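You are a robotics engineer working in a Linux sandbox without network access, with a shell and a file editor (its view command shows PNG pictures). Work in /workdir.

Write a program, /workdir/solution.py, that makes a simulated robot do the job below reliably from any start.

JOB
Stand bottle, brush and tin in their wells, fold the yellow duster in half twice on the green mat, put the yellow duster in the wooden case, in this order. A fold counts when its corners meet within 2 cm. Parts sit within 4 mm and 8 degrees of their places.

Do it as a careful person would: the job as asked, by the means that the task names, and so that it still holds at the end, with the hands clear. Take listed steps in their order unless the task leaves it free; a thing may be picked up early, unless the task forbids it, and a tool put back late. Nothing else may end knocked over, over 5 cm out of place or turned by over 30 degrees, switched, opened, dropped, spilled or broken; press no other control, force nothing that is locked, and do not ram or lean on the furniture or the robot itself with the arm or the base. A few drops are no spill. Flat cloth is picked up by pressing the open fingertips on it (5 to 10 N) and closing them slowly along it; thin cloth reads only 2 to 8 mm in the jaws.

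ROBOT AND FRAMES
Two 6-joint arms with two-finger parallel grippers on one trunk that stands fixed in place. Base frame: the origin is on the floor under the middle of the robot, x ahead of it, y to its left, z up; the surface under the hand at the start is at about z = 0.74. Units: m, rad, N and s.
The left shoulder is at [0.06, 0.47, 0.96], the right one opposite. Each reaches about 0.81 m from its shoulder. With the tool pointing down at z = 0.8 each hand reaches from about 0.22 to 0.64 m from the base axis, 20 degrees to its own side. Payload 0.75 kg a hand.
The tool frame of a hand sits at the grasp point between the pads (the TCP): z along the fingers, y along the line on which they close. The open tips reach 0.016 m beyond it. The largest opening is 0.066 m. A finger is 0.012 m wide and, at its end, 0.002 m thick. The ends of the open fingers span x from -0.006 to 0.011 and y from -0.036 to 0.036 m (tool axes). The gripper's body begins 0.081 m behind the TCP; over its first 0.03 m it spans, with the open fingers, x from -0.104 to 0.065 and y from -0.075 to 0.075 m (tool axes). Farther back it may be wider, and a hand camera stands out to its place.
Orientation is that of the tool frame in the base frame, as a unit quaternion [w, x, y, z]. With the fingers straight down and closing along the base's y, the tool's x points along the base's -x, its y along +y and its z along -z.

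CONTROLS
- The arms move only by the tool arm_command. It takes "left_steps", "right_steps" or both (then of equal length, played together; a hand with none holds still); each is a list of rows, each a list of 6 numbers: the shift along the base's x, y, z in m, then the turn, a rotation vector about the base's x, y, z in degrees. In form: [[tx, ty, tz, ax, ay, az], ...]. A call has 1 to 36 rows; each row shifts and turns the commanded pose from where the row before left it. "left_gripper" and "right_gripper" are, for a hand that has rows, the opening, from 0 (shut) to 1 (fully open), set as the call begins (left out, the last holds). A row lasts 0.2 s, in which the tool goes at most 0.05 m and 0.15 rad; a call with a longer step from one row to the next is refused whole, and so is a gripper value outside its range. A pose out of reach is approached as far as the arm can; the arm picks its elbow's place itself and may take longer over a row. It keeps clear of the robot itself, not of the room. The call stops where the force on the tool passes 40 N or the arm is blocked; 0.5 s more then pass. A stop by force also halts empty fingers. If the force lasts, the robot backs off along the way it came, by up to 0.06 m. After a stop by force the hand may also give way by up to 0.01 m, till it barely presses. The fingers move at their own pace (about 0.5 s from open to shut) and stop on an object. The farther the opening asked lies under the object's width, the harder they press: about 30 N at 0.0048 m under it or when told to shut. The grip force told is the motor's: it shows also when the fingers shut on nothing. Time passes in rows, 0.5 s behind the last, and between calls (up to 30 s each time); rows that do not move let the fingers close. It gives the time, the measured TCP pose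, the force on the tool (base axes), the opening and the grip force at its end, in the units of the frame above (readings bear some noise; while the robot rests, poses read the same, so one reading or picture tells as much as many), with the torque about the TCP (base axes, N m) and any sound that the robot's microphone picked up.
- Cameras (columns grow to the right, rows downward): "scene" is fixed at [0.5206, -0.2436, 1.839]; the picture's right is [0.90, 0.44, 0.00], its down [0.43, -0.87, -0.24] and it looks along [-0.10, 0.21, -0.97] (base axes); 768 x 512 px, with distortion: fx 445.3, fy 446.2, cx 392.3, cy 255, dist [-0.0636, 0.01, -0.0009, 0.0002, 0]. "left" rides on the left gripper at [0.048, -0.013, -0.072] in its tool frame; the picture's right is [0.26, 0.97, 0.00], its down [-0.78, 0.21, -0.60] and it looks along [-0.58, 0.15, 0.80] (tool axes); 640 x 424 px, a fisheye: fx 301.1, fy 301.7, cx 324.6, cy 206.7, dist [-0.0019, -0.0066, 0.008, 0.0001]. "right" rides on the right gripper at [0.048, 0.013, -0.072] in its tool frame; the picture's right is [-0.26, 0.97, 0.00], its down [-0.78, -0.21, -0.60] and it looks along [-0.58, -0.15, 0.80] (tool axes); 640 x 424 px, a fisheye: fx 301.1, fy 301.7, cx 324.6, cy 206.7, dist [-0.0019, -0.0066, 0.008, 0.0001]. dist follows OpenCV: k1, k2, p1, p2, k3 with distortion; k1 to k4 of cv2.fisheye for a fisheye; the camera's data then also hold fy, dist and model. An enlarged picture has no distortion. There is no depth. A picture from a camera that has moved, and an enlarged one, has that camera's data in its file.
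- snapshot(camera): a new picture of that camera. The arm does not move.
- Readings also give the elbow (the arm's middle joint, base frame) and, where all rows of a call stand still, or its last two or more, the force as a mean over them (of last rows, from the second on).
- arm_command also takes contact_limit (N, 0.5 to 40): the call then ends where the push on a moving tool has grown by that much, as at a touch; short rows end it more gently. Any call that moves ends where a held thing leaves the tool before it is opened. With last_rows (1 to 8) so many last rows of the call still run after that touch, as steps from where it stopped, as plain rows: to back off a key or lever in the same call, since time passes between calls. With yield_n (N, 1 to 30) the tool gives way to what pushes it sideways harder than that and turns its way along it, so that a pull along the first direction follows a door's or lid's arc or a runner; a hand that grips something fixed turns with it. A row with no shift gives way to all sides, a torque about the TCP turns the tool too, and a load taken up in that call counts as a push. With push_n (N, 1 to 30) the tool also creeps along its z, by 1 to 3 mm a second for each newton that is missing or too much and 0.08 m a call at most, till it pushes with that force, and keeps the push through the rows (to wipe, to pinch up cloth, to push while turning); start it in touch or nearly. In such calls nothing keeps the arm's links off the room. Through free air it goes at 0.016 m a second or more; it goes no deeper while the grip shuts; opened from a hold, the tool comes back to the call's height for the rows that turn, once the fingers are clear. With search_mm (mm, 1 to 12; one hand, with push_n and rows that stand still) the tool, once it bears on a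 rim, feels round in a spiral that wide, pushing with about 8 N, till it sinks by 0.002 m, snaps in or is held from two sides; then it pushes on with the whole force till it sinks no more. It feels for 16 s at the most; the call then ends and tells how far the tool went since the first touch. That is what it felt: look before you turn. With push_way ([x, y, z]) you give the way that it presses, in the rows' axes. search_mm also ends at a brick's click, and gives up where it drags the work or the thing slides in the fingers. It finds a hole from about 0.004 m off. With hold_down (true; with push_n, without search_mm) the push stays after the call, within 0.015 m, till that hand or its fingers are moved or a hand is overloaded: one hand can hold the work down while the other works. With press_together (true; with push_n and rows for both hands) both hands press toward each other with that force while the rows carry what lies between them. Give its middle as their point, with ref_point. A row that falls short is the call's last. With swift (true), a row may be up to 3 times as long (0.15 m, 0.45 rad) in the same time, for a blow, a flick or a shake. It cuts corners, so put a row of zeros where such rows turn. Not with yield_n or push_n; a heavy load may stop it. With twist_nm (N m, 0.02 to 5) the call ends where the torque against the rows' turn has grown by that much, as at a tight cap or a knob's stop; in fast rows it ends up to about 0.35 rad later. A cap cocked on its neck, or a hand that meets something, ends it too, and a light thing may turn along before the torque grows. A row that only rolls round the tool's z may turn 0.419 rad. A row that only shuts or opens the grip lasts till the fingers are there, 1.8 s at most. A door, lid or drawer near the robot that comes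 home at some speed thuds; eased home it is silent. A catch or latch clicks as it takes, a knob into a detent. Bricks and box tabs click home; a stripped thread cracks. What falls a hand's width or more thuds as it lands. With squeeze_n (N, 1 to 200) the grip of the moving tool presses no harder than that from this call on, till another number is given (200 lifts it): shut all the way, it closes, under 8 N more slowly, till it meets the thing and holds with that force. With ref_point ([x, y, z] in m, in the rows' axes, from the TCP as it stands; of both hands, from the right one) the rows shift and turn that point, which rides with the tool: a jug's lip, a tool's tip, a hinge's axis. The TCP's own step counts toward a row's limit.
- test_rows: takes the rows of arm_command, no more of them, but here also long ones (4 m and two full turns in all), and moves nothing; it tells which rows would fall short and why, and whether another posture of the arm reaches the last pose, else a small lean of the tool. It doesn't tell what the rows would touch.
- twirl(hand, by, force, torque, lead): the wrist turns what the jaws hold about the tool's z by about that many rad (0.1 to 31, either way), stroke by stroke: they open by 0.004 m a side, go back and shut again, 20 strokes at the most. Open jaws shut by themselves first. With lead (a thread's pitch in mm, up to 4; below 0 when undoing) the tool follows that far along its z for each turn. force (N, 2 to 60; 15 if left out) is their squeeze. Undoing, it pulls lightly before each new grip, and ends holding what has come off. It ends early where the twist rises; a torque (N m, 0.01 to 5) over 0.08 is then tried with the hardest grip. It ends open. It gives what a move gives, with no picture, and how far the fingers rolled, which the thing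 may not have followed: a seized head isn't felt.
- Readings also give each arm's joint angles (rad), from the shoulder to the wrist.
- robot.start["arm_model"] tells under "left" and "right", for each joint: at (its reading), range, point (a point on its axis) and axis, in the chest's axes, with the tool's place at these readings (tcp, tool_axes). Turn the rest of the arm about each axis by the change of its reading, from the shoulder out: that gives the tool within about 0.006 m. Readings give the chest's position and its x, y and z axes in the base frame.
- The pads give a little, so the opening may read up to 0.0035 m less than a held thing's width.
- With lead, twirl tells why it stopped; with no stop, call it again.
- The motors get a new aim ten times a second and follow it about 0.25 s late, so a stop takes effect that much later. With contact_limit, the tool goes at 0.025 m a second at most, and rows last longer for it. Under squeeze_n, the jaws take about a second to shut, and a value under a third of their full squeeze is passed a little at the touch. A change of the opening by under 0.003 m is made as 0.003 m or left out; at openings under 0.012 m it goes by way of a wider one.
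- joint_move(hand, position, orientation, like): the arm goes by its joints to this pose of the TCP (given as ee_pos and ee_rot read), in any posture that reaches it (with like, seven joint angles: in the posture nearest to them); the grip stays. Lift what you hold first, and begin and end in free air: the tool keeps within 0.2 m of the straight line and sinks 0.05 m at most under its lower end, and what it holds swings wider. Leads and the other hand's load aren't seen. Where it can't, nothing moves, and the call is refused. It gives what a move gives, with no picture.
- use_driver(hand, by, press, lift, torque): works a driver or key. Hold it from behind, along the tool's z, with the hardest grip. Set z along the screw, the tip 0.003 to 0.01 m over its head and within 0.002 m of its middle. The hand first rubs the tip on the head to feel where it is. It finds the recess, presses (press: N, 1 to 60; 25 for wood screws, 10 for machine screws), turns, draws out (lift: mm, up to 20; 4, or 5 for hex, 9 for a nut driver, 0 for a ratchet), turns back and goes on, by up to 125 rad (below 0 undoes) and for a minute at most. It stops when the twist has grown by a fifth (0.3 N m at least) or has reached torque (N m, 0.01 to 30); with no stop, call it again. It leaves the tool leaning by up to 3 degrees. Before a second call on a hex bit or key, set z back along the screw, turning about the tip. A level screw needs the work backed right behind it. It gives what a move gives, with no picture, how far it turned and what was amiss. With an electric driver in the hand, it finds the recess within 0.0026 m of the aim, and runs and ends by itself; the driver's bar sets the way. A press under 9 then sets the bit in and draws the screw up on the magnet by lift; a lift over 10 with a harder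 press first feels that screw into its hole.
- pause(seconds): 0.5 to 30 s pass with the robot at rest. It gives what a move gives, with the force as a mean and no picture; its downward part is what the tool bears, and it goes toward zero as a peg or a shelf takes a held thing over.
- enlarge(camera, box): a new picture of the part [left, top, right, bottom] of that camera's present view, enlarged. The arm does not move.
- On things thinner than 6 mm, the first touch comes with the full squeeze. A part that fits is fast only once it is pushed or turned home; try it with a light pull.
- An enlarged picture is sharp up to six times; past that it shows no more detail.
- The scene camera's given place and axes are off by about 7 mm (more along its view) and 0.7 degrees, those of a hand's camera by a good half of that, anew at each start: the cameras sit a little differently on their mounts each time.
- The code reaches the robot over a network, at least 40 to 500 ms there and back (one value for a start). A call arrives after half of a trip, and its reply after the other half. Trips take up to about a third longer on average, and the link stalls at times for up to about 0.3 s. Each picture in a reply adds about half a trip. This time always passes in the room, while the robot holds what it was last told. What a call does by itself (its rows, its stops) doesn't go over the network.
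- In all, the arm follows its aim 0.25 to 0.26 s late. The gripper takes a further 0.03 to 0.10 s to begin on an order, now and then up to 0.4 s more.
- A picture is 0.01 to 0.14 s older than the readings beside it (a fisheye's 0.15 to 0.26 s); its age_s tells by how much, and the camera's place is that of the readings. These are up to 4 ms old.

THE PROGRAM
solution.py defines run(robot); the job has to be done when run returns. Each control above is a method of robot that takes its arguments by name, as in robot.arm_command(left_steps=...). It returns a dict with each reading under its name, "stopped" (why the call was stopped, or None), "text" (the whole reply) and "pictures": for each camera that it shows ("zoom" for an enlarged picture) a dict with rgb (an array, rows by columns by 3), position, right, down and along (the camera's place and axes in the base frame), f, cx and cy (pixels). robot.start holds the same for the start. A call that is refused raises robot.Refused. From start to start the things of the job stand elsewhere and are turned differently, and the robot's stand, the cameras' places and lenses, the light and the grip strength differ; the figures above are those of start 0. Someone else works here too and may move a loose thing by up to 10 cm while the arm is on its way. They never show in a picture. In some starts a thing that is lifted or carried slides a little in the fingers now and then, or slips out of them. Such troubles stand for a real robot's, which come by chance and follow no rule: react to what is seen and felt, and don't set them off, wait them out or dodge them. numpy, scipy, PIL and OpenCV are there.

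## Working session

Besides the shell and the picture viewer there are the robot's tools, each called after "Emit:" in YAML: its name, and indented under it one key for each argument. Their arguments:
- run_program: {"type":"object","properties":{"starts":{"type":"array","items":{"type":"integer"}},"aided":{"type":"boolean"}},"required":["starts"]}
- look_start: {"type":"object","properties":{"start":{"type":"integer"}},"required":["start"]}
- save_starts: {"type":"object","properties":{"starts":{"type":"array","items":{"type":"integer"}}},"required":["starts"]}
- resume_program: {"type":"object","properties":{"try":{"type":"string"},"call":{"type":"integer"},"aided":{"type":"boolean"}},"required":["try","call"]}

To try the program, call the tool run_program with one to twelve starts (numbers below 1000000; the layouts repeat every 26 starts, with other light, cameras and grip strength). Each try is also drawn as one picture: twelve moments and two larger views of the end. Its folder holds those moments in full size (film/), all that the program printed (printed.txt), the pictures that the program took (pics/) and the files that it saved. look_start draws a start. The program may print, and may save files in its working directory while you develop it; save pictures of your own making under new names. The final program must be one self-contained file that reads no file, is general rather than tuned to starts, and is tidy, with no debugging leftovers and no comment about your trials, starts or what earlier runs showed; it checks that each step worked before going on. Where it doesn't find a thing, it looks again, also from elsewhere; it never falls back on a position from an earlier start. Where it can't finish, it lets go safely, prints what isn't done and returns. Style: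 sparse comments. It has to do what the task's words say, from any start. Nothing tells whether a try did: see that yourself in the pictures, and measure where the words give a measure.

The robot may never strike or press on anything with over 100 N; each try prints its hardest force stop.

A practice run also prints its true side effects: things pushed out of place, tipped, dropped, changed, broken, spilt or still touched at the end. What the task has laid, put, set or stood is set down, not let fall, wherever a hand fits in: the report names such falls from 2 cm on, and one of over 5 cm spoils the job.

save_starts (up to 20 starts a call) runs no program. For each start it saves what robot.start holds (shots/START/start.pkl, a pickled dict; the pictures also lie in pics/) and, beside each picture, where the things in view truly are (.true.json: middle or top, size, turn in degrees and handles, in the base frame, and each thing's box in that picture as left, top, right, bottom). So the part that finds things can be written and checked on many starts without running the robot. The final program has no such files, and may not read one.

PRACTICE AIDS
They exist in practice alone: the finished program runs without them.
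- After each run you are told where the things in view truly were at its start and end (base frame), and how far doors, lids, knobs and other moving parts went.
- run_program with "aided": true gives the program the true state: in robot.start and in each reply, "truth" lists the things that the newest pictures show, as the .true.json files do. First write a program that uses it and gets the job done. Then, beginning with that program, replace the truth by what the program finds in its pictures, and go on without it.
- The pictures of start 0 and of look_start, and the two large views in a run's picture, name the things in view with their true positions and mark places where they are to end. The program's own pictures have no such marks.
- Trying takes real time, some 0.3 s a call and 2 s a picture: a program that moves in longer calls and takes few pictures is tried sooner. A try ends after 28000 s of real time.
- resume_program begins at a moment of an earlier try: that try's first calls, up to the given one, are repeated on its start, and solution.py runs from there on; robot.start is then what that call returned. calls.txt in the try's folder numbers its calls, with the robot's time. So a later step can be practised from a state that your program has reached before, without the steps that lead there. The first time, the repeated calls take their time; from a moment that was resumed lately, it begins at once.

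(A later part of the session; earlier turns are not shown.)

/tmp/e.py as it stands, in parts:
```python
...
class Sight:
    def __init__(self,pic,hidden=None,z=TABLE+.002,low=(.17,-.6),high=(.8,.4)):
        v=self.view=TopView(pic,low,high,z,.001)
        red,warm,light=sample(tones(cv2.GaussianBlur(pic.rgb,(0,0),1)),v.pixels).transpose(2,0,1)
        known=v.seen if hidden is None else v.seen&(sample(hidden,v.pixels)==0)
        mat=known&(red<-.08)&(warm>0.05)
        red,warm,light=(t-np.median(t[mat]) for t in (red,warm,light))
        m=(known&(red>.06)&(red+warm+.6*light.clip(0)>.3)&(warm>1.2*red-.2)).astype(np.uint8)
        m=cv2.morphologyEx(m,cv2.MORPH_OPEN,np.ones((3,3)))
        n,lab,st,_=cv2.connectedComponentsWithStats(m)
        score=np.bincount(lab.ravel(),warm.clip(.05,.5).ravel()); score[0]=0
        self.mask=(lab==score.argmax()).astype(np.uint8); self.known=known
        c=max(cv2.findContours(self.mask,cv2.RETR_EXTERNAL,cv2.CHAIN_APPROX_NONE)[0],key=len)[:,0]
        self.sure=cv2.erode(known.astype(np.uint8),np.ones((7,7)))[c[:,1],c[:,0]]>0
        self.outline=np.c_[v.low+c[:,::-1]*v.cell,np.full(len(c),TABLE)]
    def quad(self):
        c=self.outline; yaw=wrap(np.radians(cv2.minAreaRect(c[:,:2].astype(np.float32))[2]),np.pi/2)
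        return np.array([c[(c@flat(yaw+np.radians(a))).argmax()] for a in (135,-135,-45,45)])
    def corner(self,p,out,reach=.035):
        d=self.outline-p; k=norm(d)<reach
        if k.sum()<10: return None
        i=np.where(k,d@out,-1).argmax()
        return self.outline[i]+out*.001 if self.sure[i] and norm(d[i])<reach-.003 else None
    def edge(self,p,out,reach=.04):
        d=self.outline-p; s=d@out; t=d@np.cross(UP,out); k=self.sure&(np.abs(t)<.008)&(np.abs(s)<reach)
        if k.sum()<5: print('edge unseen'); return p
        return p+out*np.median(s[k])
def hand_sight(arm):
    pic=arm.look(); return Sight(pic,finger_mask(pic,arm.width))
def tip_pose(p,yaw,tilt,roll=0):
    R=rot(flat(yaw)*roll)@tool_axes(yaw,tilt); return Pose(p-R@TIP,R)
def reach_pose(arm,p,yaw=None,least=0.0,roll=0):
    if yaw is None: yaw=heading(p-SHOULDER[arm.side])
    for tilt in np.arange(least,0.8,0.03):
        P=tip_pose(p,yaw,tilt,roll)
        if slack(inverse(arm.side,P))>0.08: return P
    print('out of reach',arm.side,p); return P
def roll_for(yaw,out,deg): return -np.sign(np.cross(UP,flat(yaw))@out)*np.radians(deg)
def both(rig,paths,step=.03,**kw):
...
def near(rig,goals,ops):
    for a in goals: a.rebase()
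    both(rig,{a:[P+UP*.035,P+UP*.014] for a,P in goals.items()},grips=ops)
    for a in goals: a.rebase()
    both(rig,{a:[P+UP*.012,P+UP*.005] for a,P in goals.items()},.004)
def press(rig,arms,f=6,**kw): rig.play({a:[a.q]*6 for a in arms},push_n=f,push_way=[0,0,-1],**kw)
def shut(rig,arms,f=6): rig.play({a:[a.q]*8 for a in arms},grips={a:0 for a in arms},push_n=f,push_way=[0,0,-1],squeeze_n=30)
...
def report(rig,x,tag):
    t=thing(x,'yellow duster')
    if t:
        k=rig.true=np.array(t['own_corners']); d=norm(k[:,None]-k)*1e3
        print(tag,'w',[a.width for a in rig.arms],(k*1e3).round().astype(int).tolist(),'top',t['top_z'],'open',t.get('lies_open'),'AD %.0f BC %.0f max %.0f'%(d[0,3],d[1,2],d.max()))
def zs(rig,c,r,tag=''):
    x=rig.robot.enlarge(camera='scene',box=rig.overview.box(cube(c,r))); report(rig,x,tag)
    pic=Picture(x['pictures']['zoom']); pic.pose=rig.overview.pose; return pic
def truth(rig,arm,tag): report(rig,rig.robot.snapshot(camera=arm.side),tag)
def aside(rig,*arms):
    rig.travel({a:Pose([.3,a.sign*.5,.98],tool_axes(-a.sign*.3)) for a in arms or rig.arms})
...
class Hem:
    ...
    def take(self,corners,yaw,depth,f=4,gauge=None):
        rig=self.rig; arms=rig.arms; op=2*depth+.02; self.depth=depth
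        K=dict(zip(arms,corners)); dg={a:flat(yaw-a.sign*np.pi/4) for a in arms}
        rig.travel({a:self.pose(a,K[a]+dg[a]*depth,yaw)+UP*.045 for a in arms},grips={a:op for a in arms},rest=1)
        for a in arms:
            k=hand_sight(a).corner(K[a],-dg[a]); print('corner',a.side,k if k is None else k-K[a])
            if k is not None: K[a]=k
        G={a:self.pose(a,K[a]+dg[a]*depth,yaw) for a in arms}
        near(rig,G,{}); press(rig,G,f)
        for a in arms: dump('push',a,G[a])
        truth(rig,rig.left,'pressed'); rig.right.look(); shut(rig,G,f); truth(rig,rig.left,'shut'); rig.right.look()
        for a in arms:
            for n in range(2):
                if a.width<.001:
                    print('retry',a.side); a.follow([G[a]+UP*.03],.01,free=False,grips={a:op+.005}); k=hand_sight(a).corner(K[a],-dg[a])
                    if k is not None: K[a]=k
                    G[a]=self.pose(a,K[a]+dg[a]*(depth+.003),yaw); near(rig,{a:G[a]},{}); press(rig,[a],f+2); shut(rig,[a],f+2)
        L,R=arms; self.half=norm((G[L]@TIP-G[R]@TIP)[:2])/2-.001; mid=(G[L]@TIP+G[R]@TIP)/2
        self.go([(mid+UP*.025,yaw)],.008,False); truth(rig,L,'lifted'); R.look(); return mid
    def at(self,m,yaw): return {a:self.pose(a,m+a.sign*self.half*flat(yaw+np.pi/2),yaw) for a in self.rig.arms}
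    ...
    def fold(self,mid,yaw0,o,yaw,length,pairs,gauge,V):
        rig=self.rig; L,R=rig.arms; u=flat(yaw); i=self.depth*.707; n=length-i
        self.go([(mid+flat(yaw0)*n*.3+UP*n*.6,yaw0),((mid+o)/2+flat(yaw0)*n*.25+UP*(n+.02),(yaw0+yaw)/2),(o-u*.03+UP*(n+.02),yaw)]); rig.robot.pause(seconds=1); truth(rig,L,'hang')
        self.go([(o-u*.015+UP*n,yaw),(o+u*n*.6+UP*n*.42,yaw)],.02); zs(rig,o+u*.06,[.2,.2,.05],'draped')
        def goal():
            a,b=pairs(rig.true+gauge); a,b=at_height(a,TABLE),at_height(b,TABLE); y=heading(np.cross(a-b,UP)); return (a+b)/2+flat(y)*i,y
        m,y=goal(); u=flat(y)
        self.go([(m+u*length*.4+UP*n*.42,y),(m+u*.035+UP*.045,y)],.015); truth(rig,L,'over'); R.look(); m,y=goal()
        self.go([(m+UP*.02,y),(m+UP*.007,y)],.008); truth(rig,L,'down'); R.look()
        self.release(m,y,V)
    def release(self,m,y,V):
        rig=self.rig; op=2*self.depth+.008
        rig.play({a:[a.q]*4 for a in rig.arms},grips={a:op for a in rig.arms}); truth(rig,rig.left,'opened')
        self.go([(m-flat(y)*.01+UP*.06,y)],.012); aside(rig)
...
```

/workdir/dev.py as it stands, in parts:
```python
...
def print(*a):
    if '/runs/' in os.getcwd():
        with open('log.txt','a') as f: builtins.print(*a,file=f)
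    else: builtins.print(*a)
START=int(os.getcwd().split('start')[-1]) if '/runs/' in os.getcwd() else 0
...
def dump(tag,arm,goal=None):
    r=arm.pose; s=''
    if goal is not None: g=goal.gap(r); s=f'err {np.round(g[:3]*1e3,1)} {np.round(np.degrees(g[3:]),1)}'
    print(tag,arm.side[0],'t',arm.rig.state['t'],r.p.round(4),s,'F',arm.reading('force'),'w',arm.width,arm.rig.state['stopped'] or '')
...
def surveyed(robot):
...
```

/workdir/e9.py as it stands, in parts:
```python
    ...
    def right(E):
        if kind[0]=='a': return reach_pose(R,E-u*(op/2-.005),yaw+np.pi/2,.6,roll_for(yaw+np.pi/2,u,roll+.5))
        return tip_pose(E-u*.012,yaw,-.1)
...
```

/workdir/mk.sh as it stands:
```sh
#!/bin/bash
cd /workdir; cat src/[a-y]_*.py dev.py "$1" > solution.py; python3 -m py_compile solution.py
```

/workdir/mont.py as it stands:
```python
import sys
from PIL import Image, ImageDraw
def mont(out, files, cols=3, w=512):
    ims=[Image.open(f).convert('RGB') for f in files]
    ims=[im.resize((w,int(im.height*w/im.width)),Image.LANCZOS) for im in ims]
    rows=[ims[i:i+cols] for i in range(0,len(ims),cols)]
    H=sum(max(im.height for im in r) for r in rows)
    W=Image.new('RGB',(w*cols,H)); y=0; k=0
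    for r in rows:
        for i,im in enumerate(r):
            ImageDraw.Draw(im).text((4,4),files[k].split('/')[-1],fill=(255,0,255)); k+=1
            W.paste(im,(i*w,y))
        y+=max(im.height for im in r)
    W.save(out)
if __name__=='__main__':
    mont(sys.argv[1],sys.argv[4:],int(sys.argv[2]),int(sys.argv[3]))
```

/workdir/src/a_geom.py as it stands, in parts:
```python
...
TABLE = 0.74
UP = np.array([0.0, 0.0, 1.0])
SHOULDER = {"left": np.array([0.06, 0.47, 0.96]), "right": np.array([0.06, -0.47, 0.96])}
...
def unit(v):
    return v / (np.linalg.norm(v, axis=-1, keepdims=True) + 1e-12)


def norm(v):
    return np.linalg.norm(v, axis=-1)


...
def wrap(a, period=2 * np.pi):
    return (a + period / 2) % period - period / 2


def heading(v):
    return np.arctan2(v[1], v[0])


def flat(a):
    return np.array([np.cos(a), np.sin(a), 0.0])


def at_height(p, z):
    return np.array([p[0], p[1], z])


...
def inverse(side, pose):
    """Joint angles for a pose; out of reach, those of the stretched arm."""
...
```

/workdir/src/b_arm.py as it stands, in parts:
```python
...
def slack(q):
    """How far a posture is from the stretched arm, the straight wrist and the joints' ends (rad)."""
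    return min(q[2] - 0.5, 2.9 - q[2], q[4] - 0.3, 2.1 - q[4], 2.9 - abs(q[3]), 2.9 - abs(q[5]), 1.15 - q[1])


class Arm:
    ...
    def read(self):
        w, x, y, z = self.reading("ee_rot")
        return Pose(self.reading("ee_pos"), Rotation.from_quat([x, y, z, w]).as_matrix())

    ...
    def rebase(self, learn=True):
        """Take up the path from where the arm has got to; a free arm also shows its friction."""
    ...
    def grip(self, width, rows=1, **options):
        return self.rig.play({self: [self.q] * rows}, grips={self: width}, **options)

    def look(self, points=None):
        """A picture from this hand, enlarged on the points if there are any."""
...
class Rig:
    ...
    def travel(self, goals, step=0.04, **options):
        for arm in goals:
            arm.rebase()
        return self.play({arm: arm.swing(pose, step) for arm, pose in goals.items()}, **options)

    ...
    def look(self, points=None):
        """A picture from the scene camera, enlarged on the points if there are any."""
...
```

```bash
cd /workdir; cat src/a_geom.py; cat e7.py e8.py | cut -c1-260
```

```text
import cv2
import numpy as np
from scipy.optimize import least_squares
from scipy.spatial.transform import Rotation

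TABLE = 0.74
UP = np.array([0.0, 0.0, 1.0])
SHOULDER = {"left": np.array([0.06, 0.47, 0.96]), "right": np.array([0.06, -0.47, 0.96])}
UPPER_ARM, ELBOW_KINK = np.hypot(0.3, 0.06), np.arctan2(0.06, 0.3)
FOREARM, HAND = 0.3, 0.1997


class Trouble(Exception):
    """A step that could not be done."""


# ---------------------------------------------------------------- geometry

def unit(v):
    return v / (np.linalg.norm(v, axis=-1, keepdims=True) + 1e-12)


def norm(v):
    return np.linalg.norm(v, axis=-1)


def rot(v):
    return cv2.Rodrigues(np.asarray(v, float))[0]


def rotvec(R):
    return Rotation.from_matrix(R).as_rotvec()


def rot_y(a):
    c, s = np.cos(a), np.sin(a)
    return np.array([[c, 0, s], [0, 1, 0], [-s, 0, c]])


def rot_z(a):
    c, s = np.cos(a), np.sin(a)
    return np.array([[c, -s, 0], [s, c, 0], [0, 0, 1]])


def wrap(a, period=2 * np.pi):
    return (a + period / 2) % period - period / 2


def heading(v):
    return np.arctan2(v[1], v[0])


def flat(a):
    return np.array([np.cos(a), np.sin(a), 0.0])


def at_height(p, z):
    return np.array([p[0], p[1], z])


class Pose:
    def __init__(self, p=(0, 0, 0), R=np.eye(3)):
        self.p, self.R = np.array(p, float), np.array(R, float)

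    def __matmul__(self, other):
        if isinstance(other, Pose):
            return Pose(self.p + self.R @ other.p, self.R @ other.R)
        return np.asarray(other, float) @ self.R.T + self.p

    def __add__(self, shift):
        return Pose(self.p + shift, self.R)

    def __sub__(self, shift):
        return Pose(self.p - shift, self.R)

    def inv(self):
        return Pose(-self.R.T @ self.p, self.R.T)

    def nudged(self, x):
        return Pose(self.p + x[:3], rot(x[3:6]) @ self.R)

    def gap(self, other):
        return np.r_[other.p - self.p, rotvec(other.R @ self.R.T)]

    def toward(self, other, t):
        return self.nudged(self.gap(other) * t)

    @property
    def yaw(self):
        return heading(self.R[:, 0])

    @property
    def lean(self):
        return np.arccos(np.clip(self.R[2, 2], -1, 1))


def tool_axes(yaw, tilt=0.0):
    """Fingers closing level and across the heading yaw, leaning toward it by tilt."""
    return rot_z(yaw) @ rot_y(-tilt) @ np.diag([-1.0, 1.0, -1.0])


def forward(side, q):
    R = rot_z(q[0])
    p = SHOULDER[side] + R @ rot_y(q[1]) @ [0.06, 0, 0.3]
    R = R @ rot_y(q[1] + q[2])
    p = p + R[:, 2] * FOREARM
    R = R @ rot_z(q[3]) @ rot_y(q[4]) @ rot_z(q[5])
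    return Pose(p + R[:, 2] * HAND, R)


def inverse(side, pose):
    """Joint angles for a pose; out of reach, those of the stretched arm."""
    w = pose.p - pose.R[:, 2] * HAND - SHOULDER[side]
    waist, r = heading(w), np.hypot(w[0], w[1])
    bend = np.arccos(np.clip((w @ w - UPPER_ARM ** 2 - FOREARM ** 2) / (2 * UPPER_ARM * FOREARM), -1, 1))
    lift = np.arctan2(r, w[2]) - np.arctan2(FOREARM * np.sin(bend), UPPER_ARM + FOREARM * np.cos(bend))
    M = (rot_z(waist) @ rot_y(lift + bend)).T @ pose.R
    return np.array([waist, lift - ELBOW_KINK, bend + ELBOW_KINK, np.arctan2(M[1, 2], M[0, 2]),
                     np.arccos(np.clip(M[2, 2], -1, 1)), np.arctan2(M[2, 1], -M[2, 0])])


class Picture:
    def __init__(self, data):
        self.rgb = np.asarray(data["rgb"])
        u, _, v = np.linalg.svd(np.array([data["right"], data["down"], data["along"]], float).T)
        self.told = self.pose = Pose(data["position"], u @ v)
        self.focal = np.array([data["f"], data.get("fy", data["f"])], float)
        self.middle = np.array([data["cx"], data["cy"]], float)
        self.model = data.get("model")
        self.dist = np.array(data.get("dist", np.zeros(5)), float)
        self.size = np.array(self.rgb.shape[1::-1])

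    def project(self, points, pose=None):
        pose = pose or self.pose
        c = (np.asarray(points, float) - pose.p) @ pose.R
        xy, z = c[..., :2], c[..., 2:]
        if self.model == "fisheye":
            r = norm(xy)[..., None] + 1e-12
            t = np.arctan2(r, z)
            xy = xy / r * t * (1 + np.polyval(np.r_[self.dist[3::-1], 0], t * t))
        else:
            xy = xy / np.maximum(z, 1e-3)
            if self.dist.any():
                k1, k2, p1, p2, k3 = self.dist
                r2 = (xy ** 2).sum(-1, keepdims=True)
                skew = 2 * xy * (xy @ [p2, p1])[..., None] + r2 * [p2, p1]
                xy = xy * (1 + np.polyval([k3, k2, k1, 0], np.minimum(r2, 1.5))) + skew
        return xy * self.focal + self.middle

    def rays(self, pixels):
        pixels = np.asarray(pixels, float)
        q = ((pixels - self.middle) / self.focal).reshape(-1, 1, 2)
        if self.model == "fisheye":
            q = cv2.fisheye.undistortPoints(q, np.eye(3), self.dist[:4])
        elif self.dist.any():
            q = cv2.undistortPoints(q, np.eye(3), self.dist)
        d = np.c_[q.reshape(-1, 2), np.ones(len(q))] @ self.pose.R.T
        return unit(d).reshape(pixels.shape[:-1] + (3,))

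    def on_plane(self, pixels, z):
        d = self.rays(pixels)
        return self.pose.p + d * (z - self.pose.p[2]) / np.minimum(d[..., 2:], -1e-3)

    def holds(self, pixels, margin=0):
        inside = ((pixels >= margin) & (pixels <= self.size - 1 - margin)).all(-1)
        if self.model == "fisheye":
            inside &= norm(pixels - self.middle) < 315 - margin
        return inside

    def box(self, points, margin=0):
        uv = self.project(points)
        low = np.clip(uv.min(0) - margin, 0, self.size - 24)
        high = np.clip(uv.max(0) + margin, low + 24, self.size)
        return [int(v) for v in np.r_[low, high]]
def run(robot):
    rig=Rig(robot); rig.park(); L,R=rig.arms
    sv=Survey(rig,find_case(rig)); sv.run()
    A,B,C,D=k=quad(outline(zs(rig,[.5,-.15,TABLE],[.3,.35,0],'start'))); gauge=(k-rig.true).mean(0)*[1,1,0]; print('gauge',gauge)
    save_state(rig,sv.case,gauge=gauge)
    V=START//26%6; op=[.04,.04,.04,.035,.035,.04][V]; st=[0,0,0,0,0,.014][V]; print('variant',V)
    iy=.016
    u=unit(D-A+C-B); v=unit(A-B); yaw=heading(u); W=norm(A-B); N=norm(D-A)
    PL=reach_pose(L,(A+D)/2-u*st/2-v*iy,yaw-np.pi/2); PR=reach_pose(R,(B+C)/2-u*st/2+v*iy,yaw+np.pi/2,.2)
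    rig.travel({L:PL+UP*.08,R:PR+UP*.08})
    pinch(rig,L,PL,op)
    PL=PL+UP*.015-v*.008; L.follow([PL],.01,free=False)
    pinch(rig,R,PR,op)
    R.follow([PR+UP*.015],.01,free=False)
    w=W/2-iy-.002; n=N/2-op/2
    c=.03-W/2; xn=.31
    def at(x,z): return {L:reach_pose(L,np.array([x,c+w,TABLE+z]),-np.pi/2,.2),R:reach_pose(R,np.array([x,c-w,TABLE+z]),np.pi/2,.2)}
    def go(pts,step=.03):
        P=[at(*p) for p in pts]; L.rebase(); R.rebase(); both(rig,{a:[p[a] for p in P] for a in (L,R)},step)
    go([(.47,n+.02),(xn-.035,n+.02)]); rig.robot.pause(seconds=1); truth(rig,L,'hang')
    go([(xn-.02,n),(xn+n-.02,.03),(xn+n,.012)],.02); truth(rig,L,'laid')
    P=at(xn+n+.02,.012); rig.play({a:a.line([P[a]],.007) for a in (L,R)},grips={L:.03,R:.03}); go([(xn+n+.02,.08)],.015); rig.park()
    zs(rig,[.37,c,TABLE],[.1,.18,0],'fold1')
    for arm,i,j,s in ((R,1,2,1),(L,0,3,-1)):
        a,b=rig.true[[i,j]]+gauge; K=np.array([min(a[0],b[0]),s*min(s*a[1],s*b[1]),TABLE]); dg=unit(np.array([1,s,0])); Y=np.array([0,s,0]); X=np.array([1,0,0])
        if V==0: P,op,f=tip_pose(K+dg*.014,heading(dg),0),.04,6
        if V==1: P,op,f=tip_pose(K+dg*.022,heading(dg),0),.06,6
        if V in(2,3): P,op,f=rolled(tip_pose(K+X*.015+Y*.019,0,0),-Y,[2.5,4][V-2]),.05,6
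        if V==4: P,op,f=tip_pose(K+X*.015+Y*.031,0,0),.05,18
        if V==5: P,op,f=rolled(tip_pose(K+X*.029+Y*.015,heading(Y),0),-X,1.2),.05,6
        trial(rig,arm,P,op,f,'corner'); rig.park(arm)
    o=outline(zs(rig,[.37,c,TABLE],[.1,.18,0],'after')); o=o[np.abs(o[:,1]-c)<.006]; E=o[o[:,0].argmin()]
    if V==5: P,op,f=tip_pose(E+X*.004,0,0),.04,6
    else: P,op,f=rolled(tip_pose(E+X*.019,np.pi/2,0),-X,[1.5,5,2.5,4,2.5][V]),.05,[6,6,6,6,12][V]
    trial(rig,R,P,op,f,'middle',.06)
def run(robot):
    rig=Rig(robot); L,R=rig.arms; rig.park(grips={L:0,R:0})
    d=np.radians
    for k,(hl,tl,hr,tr,op) in enumerate([(-90,30,90,30,0),(-90,45,90,45,0),(-90,50,45,0,.05),(-90,50,0,0,.05),(-45,35,45,35,0),(-70,35,110,35,0),(-60,30,120,30,0),(-90,50,135,0,.05),(-90,50,-45,0,.05),(-110,45,45,0,.05),(-120,40,45,10,.05)]):
        s=.26
        PL=tip_pose(np.array([.36,s/2,.8]),d(hl),d(tl)); PR=tip_pose(np.array([.36,-s/2,.78 if op else .8]),d(hr),d(tr))
        rig.travel({L:PL+[0,.05,.05],R:PR+[0,-.05,.05]},grips={R:op}); both(rig,{L:[PL],R:[PR]})
        x=robot.test_rows(left_steps=[[0,-.0035,0,0,0,0]]*34,right_steps=[[0,.0035,0,0,0,0]]*34)
        print(hl,tl,hr,tr,round(slack(L.q),2),round(slack(R.q),2),x['text'][:330].replace('\n',' '))
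        if k==0:
            print(list(x)); robot.enlarge(camera='scene',box=rig.overview.box(cube([.36,0,.88],[.15,.25,.08]))); L.look(); R.look()
        both(rig,{L:[PL+[0,.05,.05]],R:[PR+[0,-.05,.05]]})
```

```bash
cd /workdir/runs/018_start10/pics; python3 ../../../mont.py /workdir/v/a.png 4 400 012_left.png 015_left.png 019_left.png 024_left.png 026_zoom.png 029_left.png 030_right.png 032_left.png 036_left.png 040_zoom.png 048_left.png 053_left.png 061_left.png 064_zoom.png 066_left.png 078_zoom.png
```

```text
(no output)
```

View /workdir/v/a.png

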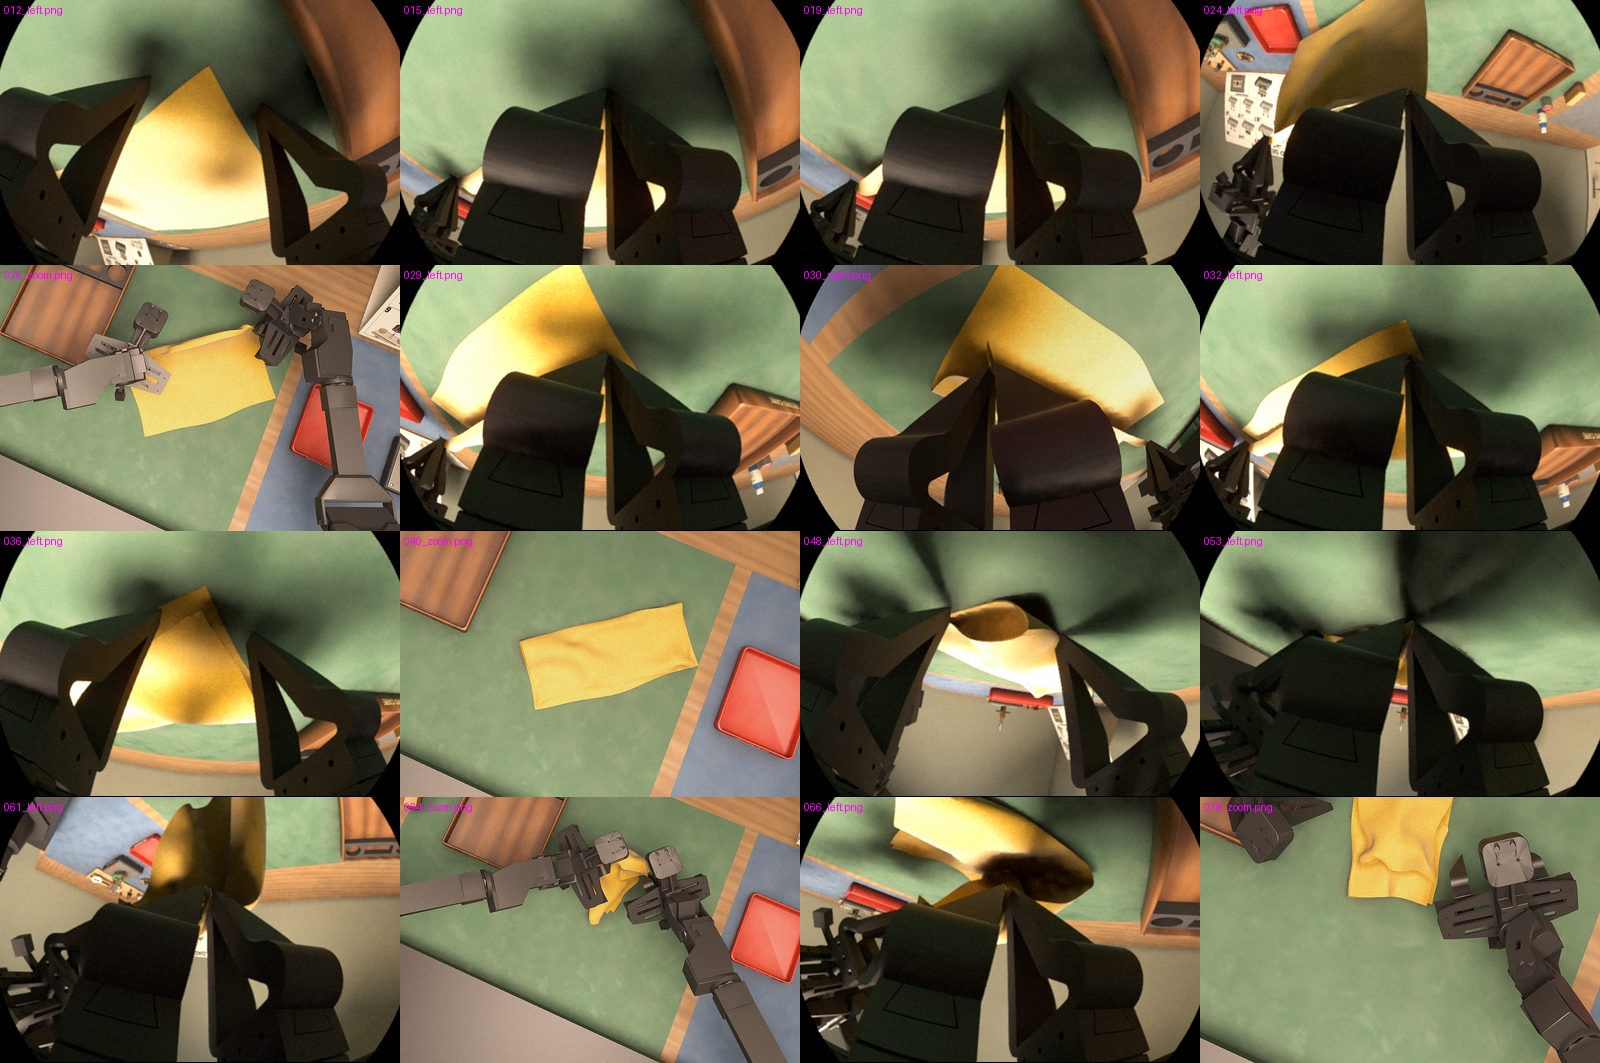

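```bash
cd /workdir; python3 - <<'E'
s=open('cl2.py').read()
old=s[s.index("def reach_pose"):s.index("def roll_for")]
new='''def reach_pose(arm,p,yaw=None,least=0.0,roll=0):
    if yaw is None: yaw=heading(p-SHOULDER[arm.side])
    ts=np.arange(-.3,0.8,0.03); P=[tip_pose(p,yaw,t,roll) for t in ts]; s=np.array([slack(inverse(arm.side,q)) for q in P])
    i=(np.abs(ts-least)+20*np.maximum(.12-s,0)).argmin()
    if s[i]<.05: print('out of reach',arm.side,p)
    return P[i]
'''
s=s.replace(old,new)
s=s.replace("if t:\n        k=rig.true","if t:\n        k=rig.true").replace("""        print(tag,'w',""","""        if tag: print(tag,'w',""")
s=s.replace("""        for a in arms: dump('push',a,G[a])
        truth(rig,rig.left,'pressed'); rig.right.look(); shut(rig,G,f); truth(rig,rig.left,'shut'); rig.right.look()""","""        shut(rig,G,f)""")
s=s.replace("; print('corner',a.side,k if k is None else k-K[a])","").replace("truth(rig,L,'lifted'); R.look(); return mid","return mid")
s=s.replace("truth(rig,L,'hang')","").replace("[.2,.2,.05],'draped')","[.2,.2,.05],'')").replace("truth(rig,L,'over')","truth(rig,L,'')").replace("; truth(rig,rig.left,'opened')","")
s=s.replace("mat=known&(red<-.08)&(warm>0.05)","mat=known&(red<-.08)&(warm>-0.05)")
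s+='''
def scoop(rig,a,p,h,op,f=4,roll=0,tilt=0.1):
    P=reach_pose(a,p,h,tilt,roll); near(rig,{a:P},{a:op}); press(rig,[a],f); shut(rig,[a],f); return P
def corner_scoop(rig,a,K,h,depth,f=4):
    op=min(2*depth+.022,.066); dg=flat(h)
    rig.travel({a:reach_pose(a,K+dg*depth,h,.1)+UP*.05},grips={a:op},rest=1)
    k=hand_sight(a).corner(K,-dg); K=K if k is None else k
    scoop(rig,a,K+dg*depth,h,op,f); return K+dg*depth
def edge_scoop(rig,a,E,inward,f=4,inset=.012):
    h=wrap(heading(inward)+np.pi/2,np.pi); op=.044
    rig.travel({a:reach_pose(a,E+inward*inset,h,0)+UP*.05},grips={a:op},rest=1)
    E=hand_sight(a).edge(E,-inward); scoop(rig,a,E+inward*inset,h,op,f,roll_for(h,-inward,2),0); return E+inward*inset
def carry(rig,a,pts,step=.025,free=True,tilt=.1):
    if free: a.rebase()
    return both(rig,{a:[reach_pose(a,p[0],p[1],tilt,p[2] if len(p)>2 else 0) for p in pts]},step)
'''
open('cl2.py','w').write(s)
E
cat > e12.py <<'E'
def run(robot):
    rig,case=surveyed(robot); L,R=rig.arms
    V=[2,8,10,3,13,22,28,34,36,29,39,48].index(START)%6; print('variant',V)
    A,B,C,D=k=Sight(zs(rig,[.5,-.15,TABLE],[.3,.35,0],'')).quad(); gauge=(k-rig.true).mean(0)*[1,1,0]
    yaw=heading(D-A+C-B); H=Hem(rig,[.15,.15]); mid=H.take([A,B],yaw,.016,4)
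    o=np.array([.33,-.15,TABLE]); H.fold(mid,yaw,o,0,.253,lambda k:(k[3],k[2]),gauge,V)
    A,B,C,D=Sight(zs(rig,o+X*.06,[.12,.2,0],'FOLD1')).quad(); u=unit(A+D-B-C); n=norm(A+D-B-C)/2; yaw=heading(u)-np.pi/2; fw=flat(yaw); d=.018; i=d*.707
    if V in (0,1):
        a=R; h=yaw+np.pi/4; p=corner_scoop(rig,a,B,h,d); q=A+flat(yaw-np.pi/4)*d; h2=h-V*np.pi/2
    elif V in (2,3):
        a=R; h=h2=yaw; t=[.5,.3][V-2]; p=edge_scoop(rig,a,B+(C-B)*t,u); q=A+(D-A)*t-u*.012
    if V<4:
        print('w',a.width); m=(p+q)/2
        carry(rig,a,[(p+UP*.02,h)],.008,False)
        carry(rig,a,[(p+u*.04+UP*.07,h),(m+UP*.13,(h+h2)/2)]); truth(rig,a,''); carry(rig,a,[(q-u*.04+UP*.075,h2),(q+UP*.03,h2)]); truth(rig,a,'over')
        carry(rig,a,[(q+UP*.009,h2)],.008); truth(rig,a,'down')
    else:
        a=L
        if V==4: h=h2=yaw-np.pi/4; p=corner_scoop(rig,a,A,h,d)
        else: h=h2=yaw; p=edge_scoop(rig,a,(A+D)/2,-u)
        print('w',a.width); carry(rig,a,[(p+UP*.02,h)],.008,False); o=np.array([.36,.02,TABLE]); n=.28+(V==4)*.015
        carry(rig,a,[(p-u*.06+UP*.17,h),(o+Y*.02+UP*(n+.02),h)]); robot.pause(seconds=1); truth(rig,a,'hang')
        carry(rig,a,[(o+Y*.01+UP*n,h),(o-Y*.15+UP*.125,h)],.02); zs(rig,o-Y*.06,[.15,.15,0],'draped')
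        q=at_height(rig.true[1:3].mean(0)+gauge,TABLE)+(flat(h)*d if V==4 else X*.063-Y*.012)
        carry(rig,a,[(q-Y*.1+UP*.11,h),(q-Y*.02+UP*.04,h),(q+UP*.009,h)],.015); truth(rig,a,'down')
    a.grip(.045,4); carry(rig,a,[(q+UP*.07,h2)],.012); aside(rig)
    A,B,C,D=Sight(zs(rig,at_height(q,TABLE)+X*.04-Y*.06,[.13,.13,0],'FOLD2')).quad()
    h=heading(C-A); a=L; p=corner_scoop(rig,a,A,h,.022); print('w',a.width); carry(rig,a,[(p+UP*.02,h)],.008,False)
    o=np.array([.33,0,TABLE]); g=flat(-np.pi/4); n=.175
    carry(rig,a,[(p+g*.05+UP*.12,h),(o+g*n+UP*(n+.03),-np.pi/4)]); robot.pause(seconds=1); truth(rig,a,'hang')
    carry(rig,a,[(o+g*(n-.01)+UP*n,-np.pi/4),(o+g*.02+UP*.04,-np.pi/4),(o+UP*.008,-np.pi/4)],.02)
    a.grip(.05,4); carry(rig,a,[(o+UP*.07,-np.pi/4)],.012); aside(rig); zs(rig,o+g*.08,[.13,.13,0],'CASE')
E
cat cl2.py e12.py > /tmp/e.py && ./mk.sh /tmp/e.py
```

```text
(no output)
```

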